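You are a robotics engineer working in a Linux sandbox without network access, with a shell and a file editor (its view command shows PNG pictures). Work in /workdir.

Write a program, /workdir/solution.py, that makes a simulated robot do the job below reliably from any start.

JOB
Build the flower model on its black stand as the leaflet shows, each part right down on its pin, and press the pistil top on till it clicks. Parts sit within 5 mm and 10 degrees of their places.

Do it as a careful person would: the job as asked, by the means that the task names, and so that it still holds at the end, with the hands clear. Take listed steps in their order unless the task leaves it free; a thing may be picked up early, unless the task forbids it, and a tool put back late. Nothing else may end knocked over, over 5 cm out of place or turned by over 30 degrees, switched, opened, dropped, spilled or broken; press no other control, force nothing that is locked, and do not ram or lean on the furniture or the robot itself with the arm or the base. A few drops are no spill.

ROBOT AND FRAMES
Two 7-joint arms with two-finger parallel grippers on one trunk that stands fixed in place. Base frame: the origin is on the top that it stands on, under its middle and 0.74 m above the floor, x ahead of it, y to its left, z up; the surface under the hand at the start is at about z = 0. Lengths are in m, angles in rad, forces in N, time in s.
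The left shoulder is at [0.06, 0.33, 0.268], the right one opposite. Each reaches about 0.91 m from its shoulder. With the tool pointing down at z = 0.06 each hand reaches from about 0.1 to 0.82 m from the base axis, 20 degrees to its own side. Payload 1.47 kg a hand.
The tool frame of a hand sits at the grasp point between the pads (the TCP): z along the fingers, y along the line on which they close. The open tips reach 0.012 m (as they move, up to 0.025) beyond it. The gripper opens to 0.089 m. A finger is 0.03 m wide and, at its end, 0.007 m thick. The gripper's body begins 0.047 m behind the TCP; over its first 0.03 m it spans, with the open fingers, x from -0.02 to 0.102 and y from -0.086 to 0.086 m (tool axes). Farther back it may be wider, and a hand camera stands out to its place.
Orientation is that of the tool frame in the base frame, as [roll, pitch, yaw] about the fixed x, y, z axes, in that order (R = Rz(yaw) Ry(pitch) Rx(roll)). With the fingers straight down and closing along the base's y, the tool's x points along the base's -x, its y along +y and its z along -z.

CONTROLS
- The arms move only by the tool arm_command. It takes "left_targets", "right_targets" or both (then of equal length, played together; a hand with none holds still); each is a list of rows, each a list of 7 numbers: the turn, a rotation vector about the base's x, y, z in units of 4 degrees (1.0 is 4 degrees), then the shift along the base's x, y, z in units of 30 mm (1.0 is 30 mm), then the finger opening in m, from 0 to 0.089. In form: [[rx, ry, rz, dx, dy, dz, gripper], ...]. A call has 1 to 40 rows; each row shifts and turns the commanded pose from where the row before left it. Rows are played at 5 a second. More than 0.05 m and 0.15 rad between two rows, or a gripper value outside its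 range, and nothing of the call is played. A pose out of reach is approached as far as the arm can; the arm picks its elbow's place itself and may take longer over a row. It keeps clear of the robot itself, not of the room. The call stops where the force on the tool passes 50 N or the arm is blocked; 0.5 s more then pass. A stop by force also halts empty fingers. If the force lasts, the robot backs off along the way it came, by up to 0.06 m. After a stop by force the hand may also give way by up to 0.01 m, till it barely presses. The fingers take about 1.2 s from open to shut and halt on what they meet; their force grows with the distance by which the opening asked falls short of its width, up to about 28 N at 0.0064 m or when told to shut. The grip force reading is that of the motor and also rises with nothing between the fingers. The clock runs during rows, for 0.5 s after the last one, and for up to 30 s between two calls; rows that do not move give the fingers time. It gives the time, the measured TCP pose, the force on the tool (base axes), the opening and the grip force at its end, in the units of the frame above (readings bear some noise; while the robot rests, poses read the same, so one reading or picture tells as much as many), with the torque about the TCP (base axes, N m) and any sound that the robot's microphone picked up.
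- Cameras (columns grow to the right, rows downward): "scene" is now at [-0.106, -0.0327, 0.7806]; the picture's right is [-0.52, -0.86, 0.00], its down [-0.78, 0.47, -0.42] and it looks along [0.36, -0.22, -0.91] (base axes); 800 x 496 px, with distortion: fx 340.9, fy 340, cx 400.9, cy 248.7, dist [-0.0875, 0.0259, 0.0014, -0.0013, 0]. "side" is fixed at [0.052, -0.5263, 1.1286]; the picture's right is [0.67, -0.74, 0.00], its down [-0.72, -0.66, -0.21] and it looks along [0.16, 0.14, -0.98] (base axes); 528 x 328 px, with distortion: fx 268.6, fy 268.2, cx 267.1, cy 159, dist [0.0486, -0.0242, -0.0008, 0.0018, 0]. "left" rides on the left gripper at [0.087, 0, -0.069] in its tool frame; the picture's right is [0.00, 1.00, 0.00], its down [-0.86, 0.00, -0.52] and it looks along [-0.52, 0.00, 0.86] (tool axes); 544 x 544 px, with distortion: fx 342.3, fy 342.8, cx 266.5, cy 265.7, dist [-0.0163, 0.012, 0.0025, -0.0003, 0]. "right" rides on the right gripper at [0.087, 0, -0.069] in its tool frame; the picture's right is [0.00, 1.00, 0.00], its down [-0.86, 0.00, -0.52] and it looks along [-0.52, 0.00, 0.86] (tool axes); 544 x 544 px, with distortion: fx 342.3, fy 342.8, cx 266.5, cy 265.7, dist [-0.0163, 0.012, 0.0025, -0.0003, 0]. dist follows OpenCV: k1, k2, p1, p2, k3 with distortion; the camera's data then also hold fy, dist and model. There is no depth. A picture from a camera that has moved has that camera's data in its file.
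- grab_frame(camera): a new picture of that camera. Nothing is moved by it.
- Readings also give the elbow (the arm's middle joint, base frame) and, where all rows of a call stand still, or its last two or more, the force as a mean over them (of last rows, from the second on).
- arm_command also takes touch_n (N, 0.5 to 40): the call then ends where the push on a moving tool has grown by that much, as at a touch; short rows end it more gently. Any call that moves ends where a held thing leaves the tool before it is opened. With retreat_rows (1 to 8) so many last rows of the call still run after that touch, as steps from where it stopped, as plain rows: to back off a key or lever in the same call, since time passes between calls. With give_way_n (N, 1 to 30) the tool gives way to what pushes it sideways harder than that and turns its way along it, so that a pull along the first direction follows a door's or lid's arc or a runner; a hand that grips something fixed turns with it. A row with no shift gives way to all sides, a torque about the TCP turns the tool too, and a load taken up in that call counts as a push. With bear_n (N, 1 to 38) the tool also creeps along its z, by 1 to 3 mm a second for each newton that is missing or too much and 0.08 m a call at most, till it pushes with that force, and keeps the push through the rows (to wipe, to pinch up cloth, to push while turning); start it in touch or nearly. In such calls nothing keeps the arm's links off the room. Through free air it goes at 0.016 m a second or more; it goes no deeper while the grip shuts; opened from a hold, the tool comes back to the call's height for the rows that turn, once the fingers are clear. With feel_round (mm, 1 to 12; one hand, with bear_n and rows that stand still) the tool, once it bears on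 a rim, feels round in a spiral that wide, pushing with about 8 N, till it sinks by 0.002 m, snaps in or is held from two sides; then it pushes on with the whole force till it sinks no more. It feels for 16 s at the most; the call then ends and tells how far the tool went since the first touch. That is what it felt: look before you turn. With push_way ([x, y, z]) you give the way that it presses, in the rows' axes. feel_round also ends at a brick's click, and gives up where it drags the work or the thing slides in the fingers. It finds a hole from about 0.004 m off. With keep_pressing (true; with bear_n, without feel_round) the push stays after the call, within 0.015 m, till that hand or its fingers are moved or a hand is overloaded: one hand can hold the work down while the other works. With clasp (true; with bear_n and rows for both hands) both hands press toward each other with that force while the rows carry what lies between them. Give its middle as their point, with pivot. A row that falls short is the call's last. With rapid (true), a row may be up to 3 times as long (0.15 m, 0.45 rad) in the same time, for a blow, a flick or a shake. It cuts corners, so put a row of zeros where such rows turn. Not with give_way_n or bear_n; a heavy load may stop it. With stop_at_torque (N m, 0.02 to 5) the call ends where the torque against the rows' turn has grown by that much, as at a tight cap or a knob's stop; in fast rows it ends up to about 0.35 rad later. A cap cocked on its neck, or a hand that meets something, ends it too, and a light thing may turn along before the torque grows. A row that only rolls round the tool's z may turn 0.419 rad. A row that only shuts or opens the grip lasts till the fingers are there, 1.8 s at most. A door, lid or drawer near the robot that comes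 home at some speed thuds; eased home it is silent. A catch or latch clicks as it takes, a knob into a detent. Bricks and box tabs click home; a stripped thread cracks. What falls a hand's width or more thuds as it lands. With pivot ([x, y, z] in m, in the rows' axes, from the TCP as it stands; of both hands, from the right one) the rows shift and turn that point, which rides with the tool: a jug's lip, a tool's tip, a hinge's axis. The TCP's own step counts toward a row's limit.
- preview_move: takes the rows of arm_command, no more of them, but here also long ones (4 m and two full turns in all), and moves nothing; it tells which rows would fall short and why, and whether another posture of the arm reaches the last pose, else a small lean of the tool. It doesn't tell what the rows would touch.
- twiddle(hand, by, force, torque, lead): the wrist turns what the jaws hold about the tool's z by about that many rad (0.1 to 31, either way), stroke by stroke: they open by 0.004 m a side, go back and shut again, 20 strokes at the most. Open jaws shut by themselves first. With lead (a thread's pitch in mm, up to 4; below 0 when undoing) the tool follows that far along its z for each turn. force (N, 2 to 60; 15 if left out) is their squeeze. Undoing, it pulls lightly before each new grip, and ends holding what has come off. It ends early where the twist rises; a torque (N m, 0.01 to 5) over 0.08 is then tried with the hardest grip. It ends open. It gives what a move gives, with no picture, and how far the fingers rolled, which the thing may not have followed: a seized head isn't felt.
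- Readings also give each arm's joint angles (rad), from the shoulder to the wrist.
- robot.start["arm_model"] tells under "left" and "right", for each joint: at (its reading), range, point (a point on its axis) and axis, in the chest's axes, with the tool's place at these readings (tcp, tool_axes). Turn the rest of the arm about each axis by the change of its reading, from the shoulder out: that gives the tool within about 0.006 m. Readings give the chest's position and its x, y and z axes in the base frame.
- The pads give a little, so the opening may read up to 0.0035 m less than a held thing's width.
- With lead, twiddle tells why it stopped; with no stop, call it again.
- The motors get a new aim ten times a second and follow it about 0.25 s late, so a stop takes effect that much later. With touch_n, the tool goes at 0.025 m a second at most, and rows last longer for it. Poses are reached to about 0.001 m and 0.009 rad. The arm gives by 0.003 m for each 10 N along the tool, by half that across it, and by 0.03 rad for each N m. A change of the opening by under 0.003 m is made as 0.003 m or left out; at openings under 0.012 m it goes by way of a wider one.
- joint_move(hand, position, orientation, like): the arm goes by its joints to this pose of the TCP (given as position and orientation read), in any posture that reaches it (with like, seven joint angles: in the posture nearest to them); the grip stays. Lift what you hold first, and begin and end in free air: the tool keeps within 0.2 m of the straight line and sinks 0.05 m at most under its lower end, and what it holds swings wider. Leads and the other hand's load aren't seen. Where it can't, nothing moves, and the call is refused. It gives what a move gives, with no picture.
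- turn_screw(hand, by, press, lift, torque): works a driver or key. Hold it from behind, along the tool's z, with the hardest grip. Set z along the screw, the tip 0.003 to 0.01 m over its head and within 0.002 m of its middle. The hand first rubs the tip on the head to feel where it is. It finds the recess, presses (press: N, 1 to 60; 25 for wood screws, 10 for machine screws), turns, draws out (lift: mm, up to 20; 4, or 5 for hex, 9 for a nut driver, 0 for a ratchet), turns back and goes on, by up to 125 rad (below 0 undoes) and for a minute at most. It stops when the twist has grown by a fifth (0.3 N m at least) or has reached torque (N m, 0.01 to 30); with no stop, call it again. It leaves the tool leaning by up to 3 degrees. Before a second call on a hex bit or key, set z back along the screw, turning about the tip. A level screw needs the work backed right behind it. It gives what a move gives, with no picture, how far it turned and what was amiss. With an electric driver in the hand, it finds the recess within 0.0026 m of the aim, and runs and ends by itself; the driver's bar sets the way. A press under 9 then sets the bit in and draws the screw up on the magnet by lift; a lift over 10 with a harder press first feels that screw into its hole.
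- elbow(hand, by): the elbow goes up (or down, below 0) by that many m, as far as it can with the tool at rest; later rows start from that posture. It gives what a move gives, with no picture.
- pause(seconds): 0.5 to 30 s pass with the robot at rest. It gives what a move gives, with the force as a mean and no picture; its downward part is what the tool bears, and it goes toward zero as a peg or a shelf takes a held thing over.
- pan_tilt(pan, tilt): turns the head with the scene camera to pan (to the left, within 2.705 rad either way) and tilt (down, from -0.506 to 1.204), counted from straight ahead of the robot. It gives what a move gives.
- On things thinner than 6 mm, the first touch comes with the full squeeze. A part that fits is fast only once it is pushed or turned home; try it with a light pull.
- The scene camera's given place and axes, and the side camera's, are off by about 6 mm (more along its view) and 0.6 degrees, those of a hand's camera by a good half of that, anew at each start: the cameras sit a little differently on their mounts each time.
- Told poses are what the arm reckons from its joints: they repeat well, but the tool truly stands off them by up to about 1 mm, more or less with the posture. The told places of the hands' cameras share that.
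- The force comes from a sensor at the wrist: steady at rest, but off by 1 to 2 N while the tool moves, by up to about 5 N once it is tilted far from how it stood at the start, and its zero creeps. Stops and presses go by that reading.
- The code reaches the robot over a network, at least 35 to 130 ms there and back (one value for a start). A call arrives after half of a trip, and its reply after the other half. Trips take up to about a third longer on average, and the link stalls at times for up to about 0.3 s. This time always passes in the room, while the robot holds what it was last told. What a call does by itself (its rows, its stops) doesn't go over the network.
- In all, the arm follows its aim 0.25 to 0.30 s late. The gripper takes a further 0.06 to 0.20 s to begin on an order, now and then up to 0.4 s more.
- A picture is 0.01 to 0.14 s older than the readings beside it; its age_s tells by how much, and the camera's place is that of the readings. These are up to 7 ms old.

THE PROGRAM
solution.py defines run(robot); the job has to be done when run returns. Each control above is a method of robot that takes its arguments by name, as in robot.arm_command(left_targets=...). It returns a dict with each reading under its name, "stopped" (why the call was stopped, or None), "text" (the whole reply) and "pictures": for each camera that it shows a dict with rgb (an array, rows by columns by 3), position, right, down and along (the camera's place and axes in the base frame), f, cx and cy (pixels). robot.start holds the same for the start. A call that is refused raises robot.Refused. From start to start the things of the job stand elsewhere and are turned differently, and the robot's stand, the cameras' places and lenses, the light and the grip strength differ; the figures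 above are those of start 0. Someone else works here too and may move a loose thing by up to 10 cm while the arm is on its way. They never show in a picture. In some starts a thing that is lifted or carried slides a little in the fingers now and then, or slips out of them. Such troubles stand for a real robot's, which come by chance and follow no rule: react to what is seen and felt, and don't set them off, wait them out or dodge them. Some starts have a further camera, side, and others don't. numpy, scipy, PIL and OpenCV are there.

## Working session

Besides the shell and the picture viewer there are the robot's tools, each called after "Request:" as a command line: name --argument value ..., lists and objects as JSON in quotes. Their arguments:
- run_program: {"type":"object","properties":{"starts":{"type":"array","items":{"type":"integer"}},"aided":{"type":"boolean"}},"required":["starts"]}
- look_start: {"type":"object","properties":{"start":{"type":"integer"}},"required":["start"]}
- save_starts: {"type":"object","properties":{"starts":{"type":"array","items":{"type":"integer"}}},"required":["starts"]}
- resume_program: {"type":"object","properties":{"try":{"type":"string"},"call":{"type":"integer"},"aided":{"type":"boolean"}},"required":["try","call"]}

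Start 0 reads:
clock: 0.0
left_position: [0.3171, -0.051, 0.3689]
left_orientation: [-3.14, 0.0, -3.138]
left_ft_force: [0.0, 0.0, 0.0]
left_wrist_torque: [0.0, 0.0, 0.0]
left_opening: 0.0887
left_grip_force: 0.0
left_joint angles: [0.833, -0.056, 0.138, 1.7, 0.009, 1.496, -2.168]
left_elbow: [0.0781, 0.2989, 0.5631]
right_position: [0.0695, -0.7303, 0.2944]
right_orientation: [3.142, 0.0, -3.14]
right_ft_force: [0.0, 0.0, 0.0]
right_wrist_torque: [0.0, 0.0, 0.0]
right_opening: 0.0887
right_grip_force: 0.1
right_joint angles: [-1.531, -0.265, -0.016, 2.124, -0.003, 1.283, 1.595]
right_elbow: [0.0581, -0.304, 0.5649]
chest position: [0.0001, 0.0, 0.2682]
chest axes: [[1.0, 0.0004, 0.0], [-0.0004, 1.0, 0.0], [0.0, 0.0, 1.0]]
head pan, tilt: [-0.545, 1.134]
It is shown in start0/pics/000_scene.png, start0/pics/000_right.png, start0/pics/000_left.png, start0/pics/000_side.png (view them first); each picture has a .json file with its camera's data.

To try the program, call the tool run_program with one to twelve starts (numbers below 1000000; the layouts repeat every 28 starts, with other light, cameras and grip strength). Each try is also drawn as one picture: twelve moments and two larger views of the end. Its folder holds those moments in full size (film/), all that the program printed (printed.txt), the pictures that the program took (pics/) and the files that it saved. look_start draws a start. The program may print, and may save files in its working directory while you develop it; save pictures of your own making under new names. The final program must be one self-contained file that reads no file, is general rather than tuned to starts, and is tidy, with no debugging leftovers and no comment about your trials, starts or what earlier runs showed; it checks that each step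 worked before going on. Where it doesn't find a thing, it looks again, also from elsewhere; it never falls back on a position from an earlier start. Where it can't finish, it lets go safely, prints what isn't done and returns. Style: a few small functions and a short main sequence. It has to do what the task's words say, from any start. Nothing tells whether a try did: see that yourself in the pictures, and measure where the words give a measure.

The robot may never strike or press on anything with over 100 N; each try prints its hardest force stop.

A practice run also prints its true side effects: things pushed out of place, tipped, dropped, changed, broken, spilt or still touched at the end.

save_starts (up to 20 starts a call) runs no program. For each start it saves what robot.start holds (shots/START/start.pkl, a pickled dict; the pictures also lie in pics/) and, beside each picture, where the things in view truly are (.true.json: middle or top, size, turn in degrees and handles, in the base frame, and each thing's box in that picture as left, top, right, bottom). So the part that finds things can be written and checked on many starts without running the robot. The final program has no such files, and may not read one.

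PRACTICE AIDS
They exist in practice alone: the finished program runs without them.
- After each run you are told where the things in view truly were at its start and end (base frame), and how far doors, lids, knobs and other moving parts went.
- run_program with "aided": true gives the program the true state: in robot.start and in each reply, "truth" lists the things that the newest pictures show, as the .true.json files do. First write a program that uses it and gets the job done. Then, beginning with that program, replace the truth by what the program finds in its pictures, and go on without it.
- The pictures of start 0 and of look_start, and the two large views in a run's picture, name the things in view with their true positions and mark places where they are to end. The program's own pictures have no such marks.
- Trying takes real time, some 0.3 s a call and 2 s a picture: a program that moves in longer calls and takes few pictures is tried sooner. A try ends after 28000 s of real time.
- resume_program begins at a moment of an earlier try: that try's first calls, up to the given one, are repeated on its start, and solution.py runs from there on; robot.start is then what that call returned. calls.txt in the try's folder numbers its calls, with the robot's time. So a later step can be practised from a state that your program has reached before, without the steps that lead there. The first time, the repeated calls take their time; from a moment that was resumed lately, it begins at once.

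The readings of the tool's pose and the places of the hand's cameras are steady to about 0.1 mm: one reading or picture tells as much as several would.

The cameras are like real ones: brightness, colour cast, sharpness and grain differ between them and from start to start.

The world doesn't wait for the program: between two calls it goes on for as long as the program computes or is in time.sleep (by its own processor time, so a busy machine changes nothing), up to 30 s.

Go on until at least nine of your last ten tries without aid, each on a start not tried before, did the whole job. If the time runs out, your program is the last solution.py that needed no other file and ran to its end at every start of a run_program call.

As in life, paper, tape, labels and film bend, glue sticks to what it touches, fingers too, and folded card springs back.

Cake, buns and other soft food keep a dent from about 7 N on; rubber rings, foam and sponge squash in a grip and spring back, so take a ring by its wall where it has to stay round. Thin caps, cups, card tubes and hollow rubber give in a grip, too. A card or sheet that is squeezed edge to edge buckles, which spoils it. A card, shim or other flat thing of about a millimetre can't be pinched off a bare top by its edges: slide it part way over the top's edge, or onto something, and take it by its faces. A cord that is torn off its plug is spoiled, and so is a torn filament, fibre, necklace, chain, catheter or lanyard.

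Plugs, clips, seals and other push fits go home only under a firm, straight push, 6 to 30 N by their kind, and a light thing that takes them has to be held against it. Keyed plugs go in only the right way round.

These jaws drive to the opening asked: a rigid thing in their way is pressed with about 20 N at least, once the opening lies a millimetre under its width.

```bash
cd /workdir; ls -laR . | head -50; for f in start0/pics/*.json; do echo $f; cat $f; echo; done; nproc; free -g; python3 -V
```

```text
.:
total 16
drwxr-xr-x  4 agent agent 4096 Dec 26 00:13 .
drwxr-xr-x 22 root  root  4096 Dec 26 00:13 ..
drwxr-xr-x  2 agent agent 4096 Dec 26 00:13 pics
drwxr-xr-x  3 agent agent 4096 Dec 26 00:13 start0

./pics:
total 8
drwxr-xr-x 2 agent agent 4096 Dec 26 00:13 .
drwxr-xr-x 4 agent agent 4096 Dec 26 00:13 ..

./start0:
total 12
drwxr-xr-x 3 agent agent 4096 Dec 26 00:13 .
drwxr-xr-x 4 agent agent 4096 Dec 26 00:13 ..
drwxr-xr-x 2 agent agent 4096 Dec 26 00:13 pics

./start0/pics:
total 1684
drwxr-xr-x 2 agent agent   4096 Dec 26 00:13 .
drwxr-xr-x 3 agent agent   4096 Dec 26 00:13 ..
-rw-r--r-- 1 agent agent    275 Jan  1  1970 000_left.json
-rw-r--r-- 1 agent agent 455519 Jan  1  1970 000_left.png
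-rw-r--r-- 1 agent agent    276 Jan  1  1970 000_right.json
-rw-r--r-- 1 agent agent 395113 Jan  1  1970 000_right.png
-rw-r--r-- 1 agent agent    277 Jan  1  1970 000_scene.json
-rw-r--r-- 1 agent agent 553082 Jan  1  1970 000_scene.png
-rw-r--r-- 1 agent agent    277 Jan  1  1970 000_side.json
-rw-r--r-- 1 agent agent 282866 Jan  1  1970 000_side.png
start0/pics/000_left.json
{"position": [0.2308, -0.0509, 0.4387], "right": [-0.0044, 1.0, -0.0012], "down": [0.8558, 0.0043, 0.5174], "along": [0.5174, 0.0013, -0.8558], "f": 342.3, "cx": 266.5, "cy": 265.7, "fy": 342.8, "dist": [-0.0163, 0.012, 0.0025, -0.0003, 0], "model": "radial", "age_s": 0.106}
start0/pics/000_right.json
{"position": [-0.0161, -0.7309, 0.3632], "right": [-0.0036, 1.0, -0.0002], "down": [0.8554, 0.0032, 0.5179], "along": [0.5179, 0.0017, -0.8554], "f": 342.3, "cx": 266.5, "cy": 265.7, "fy": 342.8, "dist": [-0.0163, 0.012, 0.0025, -0.0003, 0], "model": "radial", "age_s": 0.136}
start0/pics/000_scene.json
{"position": [-0.106, -0.0327, 0.7806], "right": [-0.5172, -0.8559, 0.0], "down": [-0.776, 0.4689, -0.4218], "along": [0.361, -0.2182, -0.9067], "f": 340.9, "cx": 400.9, "cy": 248.7, "fy": 340.0, "dist": [-0.0875, 0.0259, 0.0014, -0.0013, 0], "model": "radial", "age_s": 0.137}
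start0/pics/000_side.json
{"position": [0.052, -0.5263, 1.1286], "right": [0.6712, -0.7412, 0.0], "down": [-0.7245, -0.6561, -0.2114], "along": [0.1567, 0.1419, -0.9774], "f": 268.6, "cx": 267.1, "cy": 159.0, "fy": 268.2, "dist": [0.0486, -0.0242, -0.0008, 0.0018, 0], "model": "radial", "age_s": 0.122}
2
               total        used        free      shared  buff/cache   available
Mem:               3           0           3           0           0           3
Swap:              0           0           0
Python 3.13.15
```

View /workdir/start0/pics/000_scene.png

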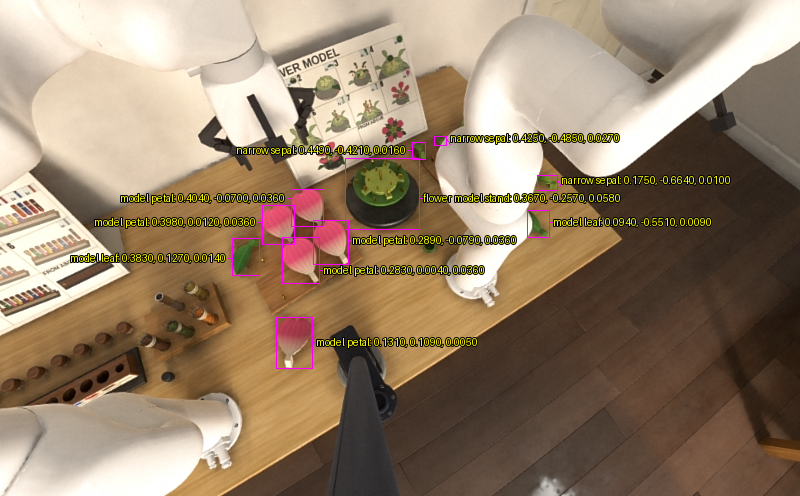

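View /workdir/start0/pics/000_right.png

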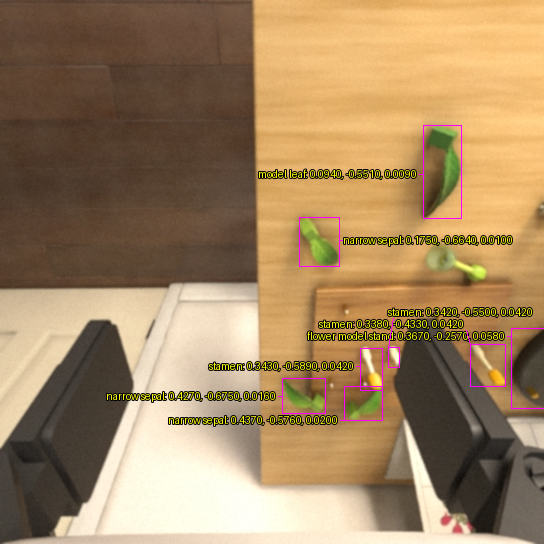

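View /workdir/start0/pics/000_left.png

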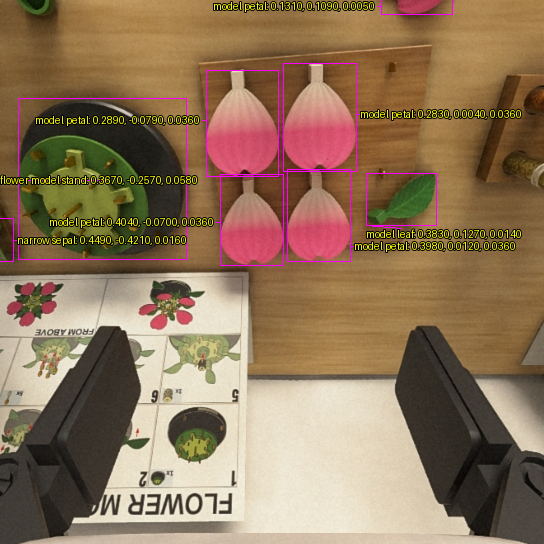

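View /workdir/start0/pics/000_side.png

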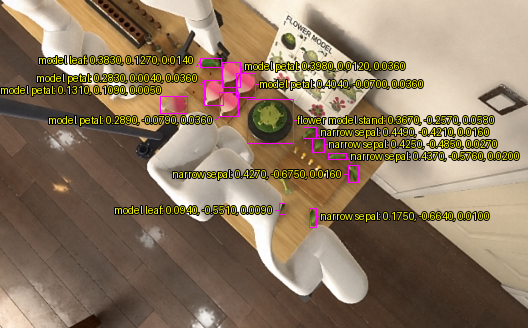

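Request:
save_starts --starts '[0,1,2,3,4,5,6,7,8,9,10,11,12,13]'

```text
shots/0: start.pkl, pics/000_scene.true.json, pics/000_right.true.json, pics/000_left.true.json, pics/000_side.true.json
shots/1: start.pkl, pics/000_scene.true.json, pics/000_right.true.json, pics/000_left.true.json, pics/000_side.true.json
shots/2: start.pkl, pics/000_scene.true.json, pics/000_right.true.json, pics/000_left.true.json, pics/000_side.true.json
shots/3: start.pkl, pics/000_scene.true.json, pics/000_right.true.json, pics/000_left.true.json, pics/000_side.true.json
shots/4: start.pkl, pics/000_scene.true.json, pics/000_right.true.json, pics/000_left.true.json, pics/000_side.true.json
shots/5: start.pkl, pics/000_scene.true.json, pics/000_right.true.json, pics/000_left.true.json, pics/000_side.true.json
shots/6: start.pkl, pics/000_scene.true.json, pics/000_right.true.json, pics/000_left.true.json, pics/000_side.true.json
shots/7: start.pkl, pics/000_scene.true.json, pics/000_right.true.json, pics/000_left.true.json, pics/000_side.true.json
shots/8: start.pkl, pics/000_scene.true.json, pics/000_right.true.json, pics/000_left.true.json, pics/000_side.true.json
shots/9: start.pkl, pics/000_scene.true.json, pics/000_right.true.json, pics/000_left.true.json, pics/000_side.true.json
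shots/10: start.pkl, pics/000_scene.true.json, pics/000_right.true.json, pics/000_left.true.json, pics/000_side.true.json
shots/11: start.pkl, pics/000_scene.true.json, pics/000_right.true.json, pics/000_left.true.json, pics/000_side.true.json
shots/12: start.pkl, pics/000_scene.true.json, pics/000_right.true.json, pics/000_left.true.json, pics/000_side.true.json
shots/13: start.pkl, pics/000_scene.true.json, pics/000_right.true.json, pics/000_left.true.json, pics/000_side.true.json
```

Request:
look_start --start 1

```text
clock: 0.0
left_position: [0.318, -0.04, 0.3676]
left_orientation: [-3.141, 0.0, -3.141]
left_ft_force: [0.0, 0.0, 0.0]
left_wrist_torque: [0.0, 0.0, 0.0]
left_opening: 0.0888
left_grip_force: 0.0
left_joint angles: [0.623, -0.089, 0.319, 1.735, 0.028, 1.492, -2.203]
left_elbow: [0.0699, 0.3031, 0.5641]
right_position: [0.3733, -0.4524, 0.2979]
right_orientation: [-3.138, -0.002, -3.135]
right_ft_force: [0.0, 0.0, 0.0]
right_wrist_torque: [0.0, 0.0, 0.0]
right_opening: 0.0888
right_grip_force: 0.0
right_joint angles: [-1.033, -0.578, 0.517, 2.29, 0.274, 1.372, 2.491]
right_elbow: [0.0198, -0.212, 0.5392]
chest position: [-0.0, 0.0, 0.2679]
chest axes: [[1.0, 0.0, 0.0], [0.0, 1.0, 0.0], [0.0, 0.0, 1.0]]
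head pan, tilt: [-0.302, 1.07]
pictures: runs/002_start1/pics/000_scene.png, runs/002_start1/pics/000_right.png, runs/002_start1/pics/000_left.png, runs/002_start1/pics/000_side.png
```

```bash
cd /workdir; for f in shots/0/pics/*.true.json; do echo $f; cat $f; echo; done; python3 -c "
import pickle
d=pickle.load(open('shots/0/start.pkl','rb'))
for k,v in d.items():
    if k=='pictures':
        for c,p in v.items(): print(c,{kk:(vv.shape if hasattr(vv,'shape') and kk=='rgb' else vv) for kk,vv in p.items()})
    else: print(k,repr(v))
"; pip list 2>/dev/null; which gcc g++ cc clang
```

```text
shots/0/pics/000_left.true.json
{"time_s": 0.0, "things": [{"name": "flower model stand", "centre": [0.367, -0.257, 0.058], "size": [0.2, 0.2, 0.116], "yaw": 82.0, "tilt": 0, "foot_top_z": [0.0, 0.116], "box": [18, 98, 186, 259]}, {"name": "model leaf", "centre": [0.383, 0.127, 0.014], "size": [0.096, 0.047, 0.04], "yaw": 123.0, "tilt": 25, "foot_top_z": [-0.024, 0.053], "box": [366, 173, 436, 225]}, {"name": "model leaf", "centre": [0.094, -0.551, 0.009], "size": [0.096, 0.047, 0.04], "yaw": -3.0, "tilt": 49, "foot_top_z": [-0.033, 0.051]}, {"name": "narrow sepal", "centre": [0.449, -0.421, 0.016], "size": [0.072, 0.025, 0.034], "yaw": -7.0, "tilt": 27, "foot_top_z": [-0.015, 0.047], "box": [-13, 218, 13, 261]}, {"name": "model petal", "centre": [0.131, 0.109, 0.005], "size": [0.1, 0.078, 0.055], "yaw": -33.0, "tilt": 32, "foot_top_z": [-0.044, 0.055], "box": [381, -12, 452, 14]}, {"name": "stamen", "centre": [0.338, -0.433, 0.042], "size": [0.014, 0.014, 0.064], "yaw": -88.0, "tilt": 0, "foot_top_z": [0.01, 0.074]}, {"name": "narrow sepal", "centre": [0.425, -0.485, 0.027], "size": [0.072, 0.025, 0.034], "yaw": 2.0, "tilt": 1, "foot_top_z": [0.009, 0.044]}, {"name": "model petal",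 "centre": [0.283, 0.004, 0.036], "size": [0.1, 0.078, 0.055], "yaw": 4.0, "tilt": 2, "foot_top_z": [0.007, 0.066], "box": [283, 63, 356, 171]}, {"name": "narrow sepal", "centre": [0.437, -0.576, 0.02], "size": [0.072, 0.025, 0.034], "yaw": 142.0, "tilt": 17, "foot_top_z": [-0.006, 0.047]}, {"name": "model petal", "centre": [0.289, -0.079, 0.036], "size": [0.1, 0.078, 0.055], "yaw": 4.0, "tilt": 2, "foot_top_z": [0.007, 0.066], "box": [206, 70, 278, 176]}, {"name": "narrow sepal", "centre": [0.175, -0.664, 0.01], "size": [0.072, 0.025, 0.034], "yaw": 37.0, "tilt": 17, "foot_top_z": [-0.016, 0.037]}, {"name": "model petal", "centre": [0.398, 0.012, 0.036], "size": [0.1, 0.078, 0.055], "yaw": 4.0, "tilt": 2, "foot_top_z": [0.007, 0.066], "box": [287, 169, 350, 261]}, {"name": "stamen", "centre": [0.342, -0.55, 0.042], "size": [0.014, 0.014, 0.064], "yaw": -88.0, "tilt": 0, "foot_top_z": [0.01, 0.074]}, {"name": "narrow sepal", "centre": [0.427, -0.675, 0.016], "size": [0.072, 0.025, 0.034], "yaw": -119.0, "tilt": 27, "foot_top_z": [-0.015, 0.047]}, {"name": "model petal", "centre": [0.404, -0.07, 0.036], "size": [0.1, 0.078, 0.055], "yaw": 4.0, "tilt": 2, "foot_top_z": [0.007, 0.066], "box": [220, 174, 283, 265]}, {"name": "stamen", "centre": [0.343, -0.589, 0.042], "size": [0.014, 0.014, 0.064], "yaw": -88.0, "tilt": 0, "foot_top_z": [0.01, 0.074]}]}
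shots/0/pics/000_right.true.json
{"time_s": 0.0, "things": [{"name": "flower model stand", "centre": [0.367, -0.257, 0.058], "size": [0.2, 0.2, 0.116], "yaw": 82.0, "tilt": 0, "foot_top_z": [0.0, 0.116], "box": [511, 328, 546, 408]}, {"name": "model leaf", "centre": [0.383, 0.127, 0.014], "size": [0.096, 0.047, 0.04], "yaw": 123.0, "tilt": 25, "foot_top_z": [-0.024, 0.053]}, {"name": "model leaf", "centre": [0.094, -0.551, 0.009], "size": [0.096, 0.047, 0.04], "yaw": -3.0, "tilt": 49, "foot_top_z": [-0.033, 0.051], "box": [423, 125, 461, 218]}, {"name": "narrow sepal", "centre": [0.449, -0.421, 0.016], "size": [0.072, 0.025, 0.034], "yaw": -7.0, "tilt": 27, "foot_top_z": [-0.015, 0.047]}, {"name": "model petal", "centre": [0.131, 0.109, 0.005], "size": [0.1, 0.078, 0.055], "yaw": -33.0, "tilt": 32, "foot_top_z": [-0.044, 0.055]}, {"name": "stamen", "centre": [0.338, -0.433, 0.042], "size": [0.014, 0.014, 0.064], "yaw": -88.0, "tilt": 0, "foot_top_z": [0.01, 0.074], "box": [470, 344, 505, 386]}, {"name": "narrow sepal", "centre": [0.425, -0.485, 0.027], "size": [0.072, 0.025, 0.034], "yaw": 2.0, "tilt": 1, "foot_top_z": [0.009, 0.044]}, {"name": "model petal", "centre": [0.283, 0.004, 0.036], "size": [0.1, 0.078, 0.055], "yaw": 4.0, "tilt": 2, "foot_top_z": [0.007, 0.066]}, {"name": "narrow sepal", "centre": [0.437, -0.576, 0.02], "size": [0.072, 0.025, 0.034], "yaw": 142.0, "tilt": 17, "foot_top_z": [-0.006, 0.047], "box": [344, 386, 382, 420]}, {"name": "model petal", "centre": [0.289, -0.079, 0.036], "size": [0.1, 0.078, 0.055], "yaw": 4.0, "tilt": 2, "foot_top_z": [0.007, 0.066]}, {"name": "narrow sepal", "centre": [0.175, -0.664, 0.01], "size": [0.072, 0.025, 0.034], "yaw": 37.0, "tilt": 17, "foot_top_z": [-0.016, 0.037], "box": [299, 217, 339, 266]}, {"name": "model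 petal", "centre": [0.398, 0.012, 0.036], "size": [0.1, 0.078, 0.055], "yaw": 4.0, "tilt": 2, "foot_top_z": [0.007, 0.066]}, {"name": "stamen", "centre": [0.342, -0.55, 0.042], "size": [0.014, 0.014, 0.064], "yaw": -88.0, "tilt": 0, "foot_top_z": [0.01, 0.074], "box": [388, 347, 399, 367]}, {"name": "narrow sepal", "centre": [0.427, -0.675, 0.016], "size": [0.072, 0.025, 0.034], "yaw": -119.0, "tilt": 27, "foot_top_z": [-0.015, 0.047], "box": [282, 378, 325, 413]}, {"name": "model petal", "centre": [0.404, -0.07, 0.036], "size": [0.1, 0.078, 0.055], "yaw": 4.0, "tilt": 2, "foot_top_z": [0.007, 0.066]}, {"name": "stamen", "centre": [0.343, -0.589, 0.042], "size": [0.014, 0.014, 0.064], "yaw": -88.0, "tilt": 0, "foot_top_z": [0.01, 0.074], "box": [360, 348, 382, 390]}]}
shots/0/pics/000_scene.true.json
{"time_s": 0.0, "things": [{"name": "flower model stand", "centre": [0.367, -0.257, 0.058], "size": [0.2, 0.2, 0.116], "yaw": 82.0, "tilt": 0, "foot_top_z": [0.0, 0.116], "box": [345, 158, 419, 229]}, {"name": "model leaf", "centre": [0.383, 0.127, 0.014], "size": [0.096, 0.047, 0.04], "yaw": 123.0, "tilt": 25, "foot_top_z": [-0.024, 0.053], "box": [232, 238, 259, 275]}, {"name": "model leaf", "centre": [0.094, -0.551, 0.009], "size": [0.096, 0.047, 0.04], "yaw": -3.0, "tilt": 49, "foot_top_z": [-0.033, 0.051], "box": [527, 210, 549, 237]}, {"name": "narrow sepal", "centre": [0.449, -0.421, 0.016], "size": [0.072, 0.025, 0.034], "yaw": -7.0, "tilt": 27, "foot_top_z": [-0.015, 0.047], "box": [412, 142, 425, 159]}, {"name": "model petal", "centre": [0.131, 0.109, 0.005], "size": [0.1, 0.078, 0.055], "yaw": -33.0, "tilt": 32, "foot_top_z": [-0.044, 0.055], "box": [276, 317, 312, 368]}, {"name": "stamen", "centre": [0.338, -0.433, 0.042], "size": [0.014, 0.014, 0.064], "yaw": -88.0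, "tilt": 0, "foot_top_z": [0.01, 0.074]}, {"name": "narrow sepal", "centre": [0.425, -0.485, 0.027], "size": [0.072, 0.025, 0.034], "yaw": 2.0, "tilt": 1, "foot_top_z": [0.009, 0.044], "box": [434, 136, 446, 145]}, {"name": "model petal", "centre": [0.283, 0.004, 0.036], "size": [0.1, 0.078, 0.055], "yaw": 4.0, "tilt": 2, "foot_top_z": [0.007, 0.066], "box": [282, 237, 319, 283]}, {"name": "narrow sepal", "centre": [0.437, -0.576, 0.02], "size": [0.072, 0.025, 0.034], "yaw": 142.0, "tilt": 17, "foot_top_z": [-0.006, 0.047]}, {"name": "model petal", "centre": [0.289, -0.079, 0.036], "size": [0.1, 0.078, 0.055], "yaw": 4.0, "tilt": 2, "foot_top_z": [0.007, 0.066], "box": [313, 220, 348, 264]}, {"name": "narrow sepal", "centre": [0.175, -0.664, 0.01], "size": [0.072, 0.025, 0.034], "yaw": 37.0, "tilt": 17, "foot_top_z": [-0.016, 0.037], "box": [537, 175, 557, 190]}, {"name": "model petal", "centre": [0.398, 0.012, 0.036], "size": [0.1, 0.078, 0.055], "yaw": 4.0, "tilt": 2, "foot_top_z": [0.007, 0.066], "box": [262, 205, 294, 244]}, {"name": "stamen", "centre": [0.342, -0.55, 0.042], "size": [0.014, 0.014, 0.064], "yaw": -88.0, "tilt": 0, "foot_top_z": [0.01, 0.074]}, {"name": "narrow sepal", "centre": [0.427, -0.675, 0.016], "size": [0.072, 0.025, 0.034], "yaw": -119.0, "tilt": 27, "foot_top_z": [-0.015, 0.047]}, {"name": "model petal", "centre": [0.404, -0.07, 0.036], "size": [0.1, 0.078, 0.055], "yaw": 4.0, "tilt": 2, "foot_top_z": [0.007, 0.066], "box": [291, 189, 323, 226]}, {"name": "stamen", "centre": [0.343, -0.589, 0.042], "size": [0.014, 0.014, 0.064], "yaw": -88.0, "tilt": 0, "foot_top_z": [0.01, 0.074]}]}
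shots/0/pics/000_side.true.json
{"time_s": 0.0, "things": [{"name": "flower model stand", "centre": [0.367, -0.257, 0.058], "size": [0.2, 0.2, 0.116], "yaw": 82.0, "tilt": 0, "foot_top_z": [0.0, 0.116], "box": [247, 99, 293, 143]}, {"name": "model leaf", "centre": [0.383, 0.127, 0.014], "size": [0.096, 0.047, 0.04], "yaw": 123.0, "tilt": 25, "foot_top_z": [-0.024, 0.053], "box": [200, 58, 221, 67]}, {"name": "model leaf", "centre": [0.094, -0.551, 0.009], "size": [0.096, 0.047, 0.04], "yaw": -3.0, "tilt": 49, "foot_top_z": [-0.033, 0.051], "box": [279, 203, 285, 214]}, {"name": "narrow sepal", "centre": [0.449, -0.421, 0.016], "size": [0.072, 0.025, 0.034], "yaw": -7.0, "tilt": 27, "foot_top_z": [-0.015, 0.047], "box": [303, 127, 316, 138]}, {"name": "model petal", "centre": [0.131, 0.109, 0.005], "size": [0.1, 0.078, 0.055], "yaw": -33.0, "tilt": 32, "foot_top_z": [-0.044, 0.055], "box": [160, 96, 187, 113]}, {"name": "stamen", "centre": [0.338, -0.433, 0.042], "size": [0.014, 0.014, 0.064], "yaw": -88.0, "tilt": 0, "foot_top_z": [0.01, 0.074]}, {"name": "narrow sepal", "centre": [0.425, -0.485, 0.027], "size": [0.072, 0.025, 0.034], "yaw": 2.0, "tilt": 1, "foot_top_z": [0.009, 0.044], "box": [312, 138, 324, 152]}, {"name": "model petal", "centre": [0.283, 0.004, 0.036], "size": [0.1, 0.078, 0.055], "yaw": 4.0, "tilt": 2, "foot_top_z": [0.007, 0.066], "box": [204, 80, 223, 105]}, {"name": "narrow sepal", "centre": [0.437, -0.576, 0.02], "size": [0.072, 0.025, 0.034], "yaw": 142.0, "tilt": 17, "foot_top_z": [-0.006, 0.047], "box": [328, 153, 346, 159]}, {"name": "model petal", "centre": [0.289, -0.079, 0.036], "size": [0.1, 0.078, 0.055], "yaw": 4.0, "tilt": 2, "foot_top_z": [0.007, 0.066], "box": [219, 92, 238, 116]}, {"name": "narrow sepal", "centre": [0.175, -0.664, 0.01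], "size": [0.072, 0.025, 0.034], "yaw": 37.0, "tilt": 17, "foot_top_z": [-0.016, 0.037], "box": [309, 208, 316, 227]}, {"name": "model petal", "centre": [0.398, 0.012, 0.036], "size": [0.1, 0.078, 0.055], "yaw": 4.0, "tilt": 2, "foot_top_z": [0.007, 0.066], "box": [222, 62, 240, 87]}, {"name": "stamen", "centre": [0.342, -0.55, 0.042], "size": [0.014, 0.014, 0.064], "yaw": -88.0, "tilt": 0, "foot_top_z": [0.01, 0.074]}, {"name": "narrow sepal", "centre": [0.427, -0.675, 0.016], "size": [0.072, 0.025, 0.034], "yaw": -119.0, "tilt": 27, "foot_top_z": [-0.015, 0.047], "box": [348, 165, 358, 182]}, {"name": "model petal", "centre": [0.404, -0.07, 0.036], "size": [0.1, 0.078, 0.055], "yaw": 4.0, "tilt": 2, "foot_top_z": [0.007, 0.066], "box": [236, 73, 255, 97]}, {"name": "stamen", "centre": [0.343, -0.589, 0.042], "size": [0.014, 0.014, 0.064], "yaw": -88.0, "tilt": 0, "foot_top_z": [0.01, 0.074]}]}
stopped None
text 'clock: 0.0\nleft_position: [0.3171, -0.051, 0.3689]\nleft_orientation: [-3.14, 0.0, -3.138]\nleft_ft_force: [0.0, 0.0, 0.0]\nleft_wrist_torque: [0.0, 0.0, 0.0]\nleft_opening: 0.0887\nleft_grip_force: 0.0\nleft_joint angles: [0.833, -0.056, 0.138, 1.7, 0.009, 1.496, -2.168]\nleft_elbow: [0.0781, 0.2989, 0.5631]\nright_position: [0.0695, -0.7303, 0.2944]\nright_orientation: [3.142, 0.0, -3.14]\nright_ft_force: [0.0, 0.0, 0.0]\nright_wrist_torque: [0.0, 0.0, 0.0]\nright_opening: 0.0887\nright_grip_force: 0.1\nright_joint angles: [-1.531, -0.265, -0.016, 2.124, -0.003, 1.283, 1.595]\nright_elbow: [0.0581, -0.304, 0.5649]\nchest position: [0.0001, 0.0, 0.2682]\nchest axes: [[1.0, 0.0004, 0.0], [-0.0004, 1.0, 0.0], [0.0, 0.0, 1.0]]\nhead pan, tilt: [-0.545, 1.134]'
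clock 0.0
left_position [0.3171, -0.051, 0.3689]
left_orientation [-3.14, 0.0, -3.138]
left_ft_force [0.0, 0.0, 0.0]
left_wrist_torque [0.0, 0.0, 0.0]
left_opening 0.0887
left_grip_force 0.0
left_joint angles [0.833, -0.056, 0.138, 1.7, 0.009, 1.496, -2.168]
left_elbow [0.0781, 0.2989, 0.5631]
right_position [0.0695, -0.7303, 0.2944]
right_orientation [3.142, 0.0, -3.14]
right_ft_force [0.0, 0.0, 0.0]
right_wrist_torque [0.0, 0.0, 0.0]
right_opening 0.0887
right_grip_force 0.1
right_joint angles [-1.531, -0.265, -0.016, 2.124, -0.003, 1.283, 1.595]
right_elbow [0.0581, -0.304, 0.5649]
chest position [0.0001, 0.0, 0.2682]
chest axes [[1.0, 0.0004, 0.0], [-0.0004, 1.0, 0.0], [0.0, 0.0, 1.0]]
head pan, tilt [-0.545, 1.134]
scene {'position': array([-0.106 , -0.0327,  0.7806]), 'right': array([-0.5172, -0.8559,  0.    ]), 'down': array([-0.776 ,  0.4689, -0.4218]), 'along': array([ 0.361 , -0.2182, -0.9067]), 'f': 340.9, 'cx': 400.9, 'cy': 248.7, 'fy': 340.0, 'dist': array([-0.0875,  0.0259,  0.0014, -0.0013,  0.    ]), 'model': 'radial', 'age_s': 0.137, 'rgb': (496, 800, 3)}
right {'position': array([-0.0161, -0.7309,  0.3632]), 'right': array([-3.6e-03,  1.0e+00, -2.0e-04]), 'down': array([0.8554, 0.0032, 0.5179]), 'along': array([ 0.5179,  0.0017, -0.8554]), 'f': 342.3, 'cx': 266.5, 'cy': 265.7, 'fy': 342.8, 'dist': array([-0.0163,  0.012 ,  0.0025, -0.0003,  0.    ]), 'model': 'radial', 'age_s': 0.136, 'rgb': (544, 544, 3)}
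left {'position': array([ 0.2308, -0.0509,  0.4387]), 'right': array([-0.0044,  1.    , -0.0012]), 'down': array([0.8558, 0.0043, 0.5174]), 'along': array([ 0.5174,  0.0013, -0.8558]), 'f': 342.3, 'cx': 266.5, 'cy': 265.7, 'fy': 342.8, 'dist': array([-0.0163,  0.012 ,  0.0025, -0.0003,  0.    ]), 'model': 'radial', 'age_s': 0.106, 'rgb': (544, 544, 3)}
side {'position': array([ 0.052 , -0.5263,  1.1286]), 'right': array([ 0.6712, -0.7412,  0.    ]), 'down': array([-0.7245, -0.6561, -0.2114]), 'along': array([ 0.1567,  0.1419, -0.9774]), 'f': 268.6, 'cx': 267.1, 'cy': 159.0, 'fy': 268.2, 'dist': array([ 0.0486, -0.0242, -0.0008,  0.0018,  0.    ]), 'model': 'radial', 'age_s': 0.122, 'rgb': (328, 528, 3)}
arm_model {'left': {'at': [0.83252, -0.05568, 0.13858, 1.69943, 0.0089, 1.49627, -2.16822], 'range': [[-3.05433, 3.05433], [-2.02458, 2.05949], [-3.05433, 3.05433], [-0.05236, 3.15905], [-3.05433, 3.05433], [-1.65806, 3.10669], [-3.05433, 3.05433]], 'point': [[0.06, 0.33, 0.0], [0.06, 0.33, 0.0], [0.049, 0.3421, 0.2926], [0.0786, 0.2988, 0.2955], [0.2743, 0.0119, 0.3476], [0.2743, 0.0119, 0.3476], [0.3172, -0.0509, 0.2507]], 'axis': [[0.0, 0.0, -1.0], [0.7397, 0.673, 0.0], [0.0375, -0.0412, -0.9984], [0.8254, 0.5645, 0.0077], [-0.5635, 0.8229, 0.0734], [0.825, 0.5651, -0.0012], [0.0004, 0.0016, 1.0]], 'slides': [False, False, False, False, False, False, False], 'tcp': [0.3172, -0.0512, 0.1009], 'tool_axes': [[-1.0, -0.003, 0.0004], [-0.003, 1.0, -0.0016], [-0.0004, -0.0016, -1.0]]}, 'right': {'at': [-1.53065, -0.26512, -0.01518, 2.12407, -0.00401, 1.28212, 1.59558], 'range': [[-3.05433, 3.05433], [-2.02458, 2.05949], [-3.05433, 3.05433], [-0.05236, 3.15905], [-3.05433, 3.05433], [-1.65806, 3.10669], [-3.05433, 3.05433]], 'point': [[0.06, -0.33, 0.0], [0.06, -0.33, 0.0], [0.0569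, -0.2533, 0.2828], [0.0582, -0.304, 0.2966], [0.0672, -0.6543, 0.2735], [0.0672, -0.6543, 0.2735], [0.0692, -0.7303, 0.1766]], 'axis': [[0.0, 0.0, 1.0], [0.9992, 0.0402, 0.0], [-0.0105, 0.2617, 0.9651], [0.9997, 0.0255, 0.004], [0.0256, -0.9584, -0.2842], [0.9996, 0.0266, 0.0002], [0.0002, -0.0006, -1.0]], 'slides': [False, False, False, False, False, False, False], 'tcp': [0.0693, -0.7304, 0.0268], 'tool_axes': [[-1.0, -0.0019, -0.0002], [-0.0019, 1.0, -0.0006], [0.0002, -0.0006, -1.0]]}}which: no gcc in (/usr/local/sbin:/usr/local/bin:/usr/sbin:/usr/bin:/sbin:/bin)
which: no g++ in (/usr/local/sbin:/usr/local/bin:/usr/sbin:/usr/bin:/sbin:/bin)
which: no cc in (/usr/local/sbin:/usr/local/bin:/usr/sbin:/usr/bin:/sbin:/bin)
which: no clang in (/usr/local/sbin:/usr/local/bin:/usr/sbin:/usr/bin:/sbin:/bin)
```

View /workdir/runs/002_start1/pics/000_scene.png

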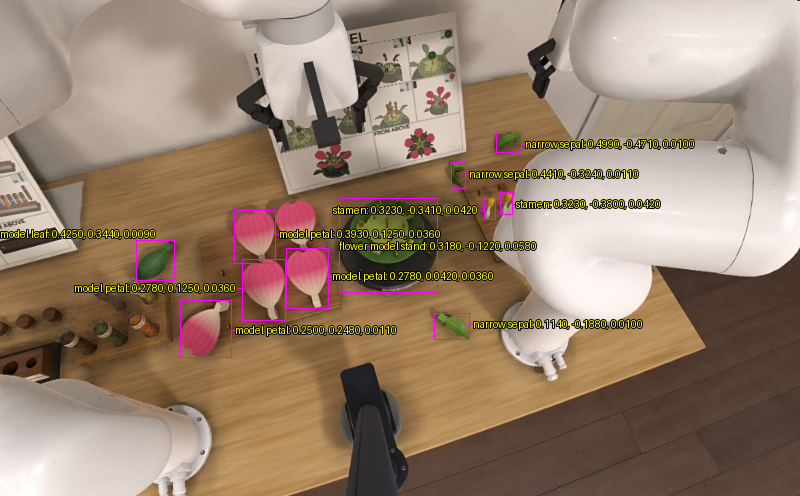

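View /workdir/runs/002_start1/pics/000_right.png

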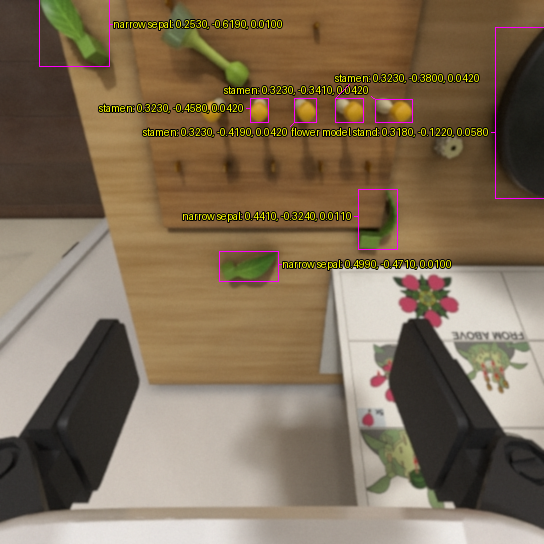

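```bash
cd /workdir; python3 -c "
import json,glob
for s in range(14):
    print('---',s)
    seen={}
    for f in glob.glob(f'shots/{s}/pics/*.true.json'):
        for t in json.load(open(f))['things']:
            seen[(t['name'],tuple(t['centre']))]=t
    for k in sorted(seen):
        t=seen[k]; print(' ',t['name'],t['centre'],t['size'],t['yaw'],t['tilt'],{a:b for a,b in t.items() if a not in ('name','centre','size','yaw','tilt','foot_top_z','box')})
" | head -150; python3 -c "
import numpy,scipy,cv2,PIL;print(numpy.__version__,scipy.__version__,cv2.__version__,PIL.__version__)
import pkgutil;print([m.name for m in pkgutil.iter_modules() if 'site-packages' in str(m.module_finder)])"
```

```text
--- 0
  flower model stand [0.367, -0.257, 0.058] [0.2, 0.2, 0.116] 82.0 0 {}
  model leaf [0.094, -0.551, 0.009] [0.096, 0.047, 0.04] -3.0 49 {}
  model leaf [0.383, 0.127, 0.014] [0.096, 0.047, 0.04] 123.0 25 {}
  model petal [0.131, 0.109, 0.005] [0.1, 0.078, 0.055] -33.0 32 {}
  model petal [0.283, 0.004, 0.036] [0.1, 0.078, 0.055] 4.0 2 {}
  model petal [0.289, -0.079, 0.036] [0.1, 0.078, 0.055] 4.0 2 {}
  model petal [0.398, 0.012, 0.036] [0.1, 0.078, 0.055] 4.0 2 {}
  model petal [0.404, -0.07, 0.036] [0.1, 0.078, 0.055] 4.0 2 {}
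  narrow sepal [0.175, -0.664, 0.01] [0.072, 0.025, 0.034] 37.0 17 {}
  narrow sepal [0.425, -0.485, 0.027] [0.072, 0.025, 0.034] 2.0 1 {}
  narrow sepal [0.427, -0.675, 0.016] [0.072, 0.025, 0.034] -119.0 27 {}
  narrow sepal [0.437, -0.576, 0.02] [0.072, 0.025, 0.034] 142.0 17 {}
  narrow sepal [0.449, -0.421, 0.016] [0.072, 0.025, 0.034] -7.0 27 {}
  stamen [0.338, -0.433, 0.042] [0.014, 0.014, 0.064] -88.0 0 {}
  stamen [0.342, -0.55, 0.042] [0.014, 0.014, 0.064] -88.0 0 {}
  stamen [0.343, -0.589, 0.042] [0.014, 0.014, 0.064] -88.0 0 {}
--- 1
  flower model stand [0.318, -0.122, 0.058] [0.2, 0.2, 0.116] -91.0 0 {}
  model leaf [0.147, -0.601, 0.009] [0.096, 0.047, 0.04] 1.0 49 {}
  model leaf [0.425, 0.344, 0.009] [0.096, 0.047, 0.04] 118.0 49 {}
  model petal [0.25, 0.248, 0.011] [0.1, 0.078, 0.055] 128.0 38 {}
  model petal [0.278, 0.042, 0.036] [0.1, 0.078, 0.055] 0.0 2 {}
  model petal [0.278, 0.125, 0.036] [0.1, 0.078, 0.055] 0.0 2 {}
  model petal [0.393, 0.125, 0.036] [0.1, 0.078, 0.055] 0.0 2 {}
  narrow sepal [0.114, -0.188, 0.01] [0.072, 0.025, 0.034] -142.0 17 {}
  narrow sepal [0.146, -0.461, 0.01] [0.072, 0.025, 0.034] 173.0 17 {}
  narrow sepal [0.253, -0.619, 0.01] [0.072, 0.025, 0.034] -152.0 17 {}
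  narrow sepal [0.441, -0.324, 0.011] [0.072, 0.025, 0.034] 180.0 82 {}
  narrow sepal [0.499, -0.471, 0.01] [0.072, 0.025, 0.034] 109.0 17 {}
  stamen [0.323, -0.458, 0.042] [0.014, 0.014, 0.064] -90.0 0 {}
  stamen [0.323, -0.419, 0.042] [0.014, 0.014, 0.064] -90.0 0 {}
  stamen [0.323, -0.38, 0.042] [0.014, 0.014, 0.064] -90.0 0 {}
  stamen [0.323, -0.341, 0.042] [0.014, 0.014, 0.064] -90.0 0 {}
--- 2
  flower model stand [0.315, -0.26, 0.058] [0.2, 0.2, 0.116] -90.0 0 {}
  model leaf [0.204, -0.618, 0.02] [0.096, 0.047, 0.04] -82.0 79 {}
  model leaf [0.429, 0.058, 0.019] [0.096, 0.047, 0.04] -169.0 19 {}
  model petal [0.119, -0.159, 0.005] [0.1, 0.078, 0.055] -101.0 32 {}
  model petal [0.303, -0.075, 0.036] [0.1, 0.078, 0.055] -1.0 2 {}
  model petal [0.305, 0.008, 0.036] [0.1, 0.078, 0.055] -1.0 2 {}
  model petal [0.307, 0.091, 0.036] [0.1, 0.078, 0.055] -1.0 2 {}
  narrow sepal [0.175, -0.492, 0.01] [0.072, 0.025, 0.034] -97.0 78 {}
  narrow sepal [0.34, -0.542, 0.02] [0.072, 0.025, 0.034] -89.0 17 {}
  narrow sepal [0.381, -0.417, 0.016] [0.072, 0.025, 0.034] 124.0 27 {}
  narrow sepal [0.456, -0.674, 0.01] [0.072, 0.025, 0.034] 122.0 17 {}
  narrow sepal [0.46, -0.268, 0.01] [0.072, 0.025, 0.034] 92.0 17 {}
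  stamen [0.304, -0.57, 0.042] [0.014, 0.014, 0.064] -92.0 0 {}
  stamen [0.305, -0.531, 0.042] [0.014, 0.014, 0.064] -92.0 0 {}
  stamen [0.307, -0.492, 0.042] [0.014, 0.014, 0.064] -92.0 0 {}
  stamen [0.308, -0.453, 0.042] [0.014, 0.014, 0.064] -92.0 0 {}
--- 3
  flower model stand [0.325, -0.435, 0.058] [0.2, 0.2, 0.116] 171.0 0 {}
  model leaf [0.283, -0.833, 0.029] [0.096, 0.047, 0.04] 0.0 2 {}
  model leaf [0.494, 0.027, 0.009] [0.096, 0.047, 0.04] 36.0 49 {}
  model petal [0.043, -0.202, 0.005] [0.1, 0.078, 0.055] 122.0 32 {}
  model petal [0.275, -0.05, 0.011] [0.1, 0.078, 0.055] 102.0 38 {}
  model petal [0.278, -0.258, 0.036] [0.1, 0.078, 0.055] 0.0 2 {}
  model petal [0.393, -0.175, 0.036] [0.1, 0.078, 0.055] 0.0 2 {}
  narrow sepal [0.079, -0.596, 0.01] [0.072, 0.025, 0.034] -123.0 17 {}
  narrow sepal [0.11, -0.468, 0.01] [0.072, 0.025, 0.034] 105.0 17 {}
  narrow sepal [0.193, -0.898, 0.01] [0.072, 0.025, 0.034] -21.0 17 {}
  narrow sepal [0.379, -0.589, 0.01] [0.072, 0.025, 0.034] 21.0 78 {}
  narrow sepal [0.583, -0.709, 0.01] [0.072, 0.025, 0.034] 69.0 17 {}
  stamen [0.323, -0.758, 0.042] [0.014, 0.014, 0.064] -90.0 0 {}
  stamen [0.323, -0.719, 0.042] [0.014, 0.014, 0.064] -90.0 0 {}
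  stamen [0.323, -0.68, 0.042] [0.014, 0.014, 0.064] -90.0 0 {}
  stamen [0.323, -0.641, 0.042] [0.014, 0.014, 0.064] -90.0 0 {}
--- 4
  flower model stand [0.343, -0.042, 0.058] [0.2, 0.2, 0.116] -107.0 0 {}
  model leaf [0.263, -0.505, 0.009] [0.096, 0.047, 0.04] -29.0 49 {}
  model leaf [0.439, 0.409, 0.014] [0.096, 0.047, 0.04] 114.0 25 {}
  model petal [0.274, 0.191, 0.036] [0.1, 0.078, 0.055] -5.0 2 {}
  model petal [0.281, 0.274, 0.036] [0.1, 0.078, 0.055] -5.0 2 {}
  model petal [0.288, 0.357, 0.036] [0.1, 0.078, 0.055] -5.0 2 {}
  model petal [0.395, 0.264, 0.036] [0.1, 0.078, 0.055] -5.0 2 {}
  narrow sepal [0.147, -0.03, 0.01] [0.072, 0.025, 0.034] 68.0 17 {}
  narrow sepal [0.243, -0.251, 0.02] [0.072, 0.025, 0.034] -124.0 17 {}
  narrow sepal [0.42, -0.487, 0.01] [0.072, 0.025, 0.034] 154.0 17 {}
  narrow sepal [0.437, -0.231, 0.013] [0.072, 0.025, 0.034] 153.0 11 {}
  narrow sepal [0.504, -0.314, 0.01] [0.072, 0.025, 0.034] 63.0 17 {}
  stamen [0.323, -0.358, 0.042] [0.014, 0.014, 0.064] -90.0 0 {}
  stamen [0.323, -0.319, 0.042] [0.014, 0.014, 0.064] -90.0 0 {}
  stamen [0.323, -0.28, 0.042] [0.014, 0.014, 0.064] -90.0 0 {}
  stamen [0.323, -0.241, 0.042] [0.014, 0.014, 0.064] -90.0 0 {}
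--- 5
  flower model stand [0.302, -0.089, 0.058] [0.2, 0.2, 0.116] -88.0 0 {}
  model leaf [0.268, -0.429, 0.029] [0.096, 0.047, 0.04] -4.0 2 {}
  model leaf [0.427, 0.394, 0.013] [0.096, 0.047, 0.04] 91.0 23 {}
  model petal [0.166, 0.087, 0.005] [0.1, 0.078, 0.055] 173.0 32 {}
  model petal [0.187, 0.346, 0.01] [0.1, 0.078, 0.055] -3.0 29 {}
  model petal [0.261, 0.221, 0.036] [0.1, 0.078, 0.055] 1.0 2 {}
  model petal [0.377, 0.14, 0.036] [0.1, 0.078, 0.055] 1.0 2 {}
  model petal [0.501, 0.256, 0.005] [0.1, 0.078, 0.055] -107.0 32 {}
  narrow sepal [0.189, -0.248, 0.01] [0.072, 0.025, 0.034] 54.0 17 {}
  narrow sepal [0.453, -0.128, 0.01] [0.072, 0.025, 0.034] 91.0 17 {}
  narrow sepal [0.492, -0.325, 0.01] [0.072, 0.025, 0.034] -177.0 17 {}
  narrow sepal [0.508, -0.401, 0.01] [0.072, 0.025, 0.034] 153.0 17 {}
  stamen [0.313, -0.357, 0.042] [0.014, 0.014, 0.064] -94.0 0 {}
  stamen [0.316, -0.318, 0.042] [0.014, 0.014, 0.064] -94.0 0 {}
  stamen [0.318, -0.279, 0.042] [0.014, 0.014, 0.064] -94.0 0 {}
  stamen [0.321, -0.24, 0.042] [0.014, 0.014, 0.064] -94.0 0 {}
--- 6
  flower model stand [0.308, -0.392, 0.058] [0.2, 0.2, 0.116] -85.0 0 {}
  model leaf [0.063, -0.788, 0.009] [0.096, 0.047, 0.04] 147.0 49 {}
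  model leaf [0.335, -0.008, 0.013] [0.096, 0.047, 0.04] -118.0 12 {}
  model petal [0.155, -0.021, 0.011] [0.1, 0.078, 0.055] 168.0 38 {}
  model petal [0.212, -0.134, 0.036] [0.1, 0.078, 0.055] 5.0 2 {}
  model petal [0.219, -0.217, 0.036] [0.1, 0.078, 0.055] 5.0 2 {}
  model petal [0.327, -0.125, 0.036] [0.1, 0.078, 0.055] 5.0 2 {}
  narrow sepal [0.055, -0.653, 0.01] [0.072, 0.025, 0.034] -176.0 17 {}
  narrow sepal [0.253, -0.832, 0.016] [0.072, 0.025, 0.034] -135.0 27 {}
  narrow sepal [0.385, -0.736, 0.02] [0.072, 0.025, 0.034] 68.0 17 {}
  narrow sepal [0.403, -0.653, 0.016] [0.072, 0.025, 0.034] -4.0 27 {}
  narrow sepal [0.459, -0.785, 0.01] [0.072, 0.025, 0.034] 168.0 17 {}
  stamen [0.273, -0.708, 0.042] [0.014, 0.014, 0.064] -90.0 0 {}
  stamen [0.273, -0.669, 0.042] [0.014, 0.014, 0.064] -90.0 0 {}
  stamen [0.273, -0.63, 0.042] [0.014, 0.014, 0.064] -90.0 0 {}
  stamen [0.273, -0.591, 0.042] [0.014, 0.014, 0.064] -90.0 0 {}
--- 7
  flower model stand [0.333, -0.254, 0.058] [0.2, 0.2, 0.116] -165.0 0 {}
  model leaf [0.284, -0.633, 0.029] [0.096, 0.047, 0.04] 0.0 2 {}
  model leaf [0.466, 0.18, 0.014] [0.096, 0.047, 0.04] 97.0 25 {}
  model petal [0.175, -0.034, 0.005] [0.1, 0.078, 0.055] -101.0 32 {}
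  model petal [0.255, 0.174, 0.006] [0.1, 0.078, 0.055] -176.0 32 {}
  model petal [0.303, -0.053, 0.036] [0.1, 0.078, 0.055] -1.0 2 {}
  model petal [0.42, 0.028, 0.036] [0.1, 0.078, 0.055] -1.0 2 {}
  narrow sepal [0.113, -0.601, 0.01] [0.072, 0.025, 0.034] -165.0 17 {}
  narrow sepal [0.26, -0.501, 0.02] [0.072, 0.025, 0.034] 154.0 17 {}
  narrow sepal [0.412, -0.531, 0.02] [0.072, 0.025, 0.034] -135.0 17 {}
  narrow sepal [0.495, -0.619, 0.01] [0.072, 0.025, 0.034] -159.0 17 {}
  narrow sepal [0.569, -0.68, 0.01] [0.072, 0.025, 0.034] -8.0 17 {}
  stamen [0.323, -0.558, 0.042] [0.014, 0.014, 0.064] -90.0 0 {}
  stamen [0.323, -0.519, 0.042] [0.014, 0.014, 0.064] -90.0 0 {}
  stamen [0.323, -0.48, 0.042] [0.014, 0.014, 0.064] -90.0 0 {}
  stamen [0.323, -0.441, 0.042] [0.014, 0.014, 0.064] -90.0 0 {}
--- 8
  flower model stand [0.22, -0.106, 0.058] [0.2, 0.2, 0.116] 175.0 0 {}
  model leaf [0.162, -0.546, 0.014] [0.096, 0.047, 0.04] 60.0 66 {}
  model leaf [0.521, 0.24, 0.009] [0.096, 0.047, 0.04] -131.0 49 {}
  model petal [0.207, 0.163, 0.036] [0.1, 0.078, 0.055] 3.0 2 {}
  model petal [0.212, 0.08, 0.036] [0.1, 0.078, 0.055] 3.0 2 {}
  model petal [0.223, 0.289, 0.011] [0.1, 0.078, 0.055] 59.0 38 {}
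  model petal [0.322, 0.169, 0.036] [0.1, 0.078, 0.055] 3.0 2 {}
  narrow sepal [0.04, -0.206, 0.01] [0.072, 0.025, 0.034] 174.0 17 {}
  narrow sepal [0.358, -0.297, 0.027] [0.072, 0.025, 0.034] 0.0 1 {}
  narrow sepal [0.37, -0.526, 0.014] [0.072, 0.025, 0.034] 107.0 7 {}
  narrow sepal [0.507, -0.38, 0.01] [0.072, 0.025, 0.034] 55.0 17 {}
  narrow sepal [0.533, -0.482, 0.01] [0.072, 0.025, 0.034] 68.0 17 {}
  stamen [0.273, -0.408, 0.042] [0.014, 0.014, 0.064] -90.0 0 {}
2.3.5 1.16.1 4.12.0 12.3.0
['OpenGL', 'PIL', 'absl', 'etils', 'fsspec', 'glfw', 'importlib_resources', 'mujoco', 'numpy', 'scipy', 'typing_extensions', 'zipp']
```

```bash
cd /workdir; mkdir -p my; python3 -c "
import pickle,cv2,numpy as np
ims=[]
for s in range(0,12):
    d=pickle.load(open(f'shots/{s}/start.pkl','rb'))
    im=d['pictures']['scene']['rgb'][:,:,::-1].copy()
    cv2.putText(im,str(s),(10,30),0,1,(0,0,255),2)
    ims.append(im)
for k in range(2):
    m=np.vstack([np.hstack(ims[k*6+i*2:k*6+i*2+2]) for i in range(3)])
    cv2.imwrite(f'my/m{k}.png',m)
"
```

```text
(no output)
```

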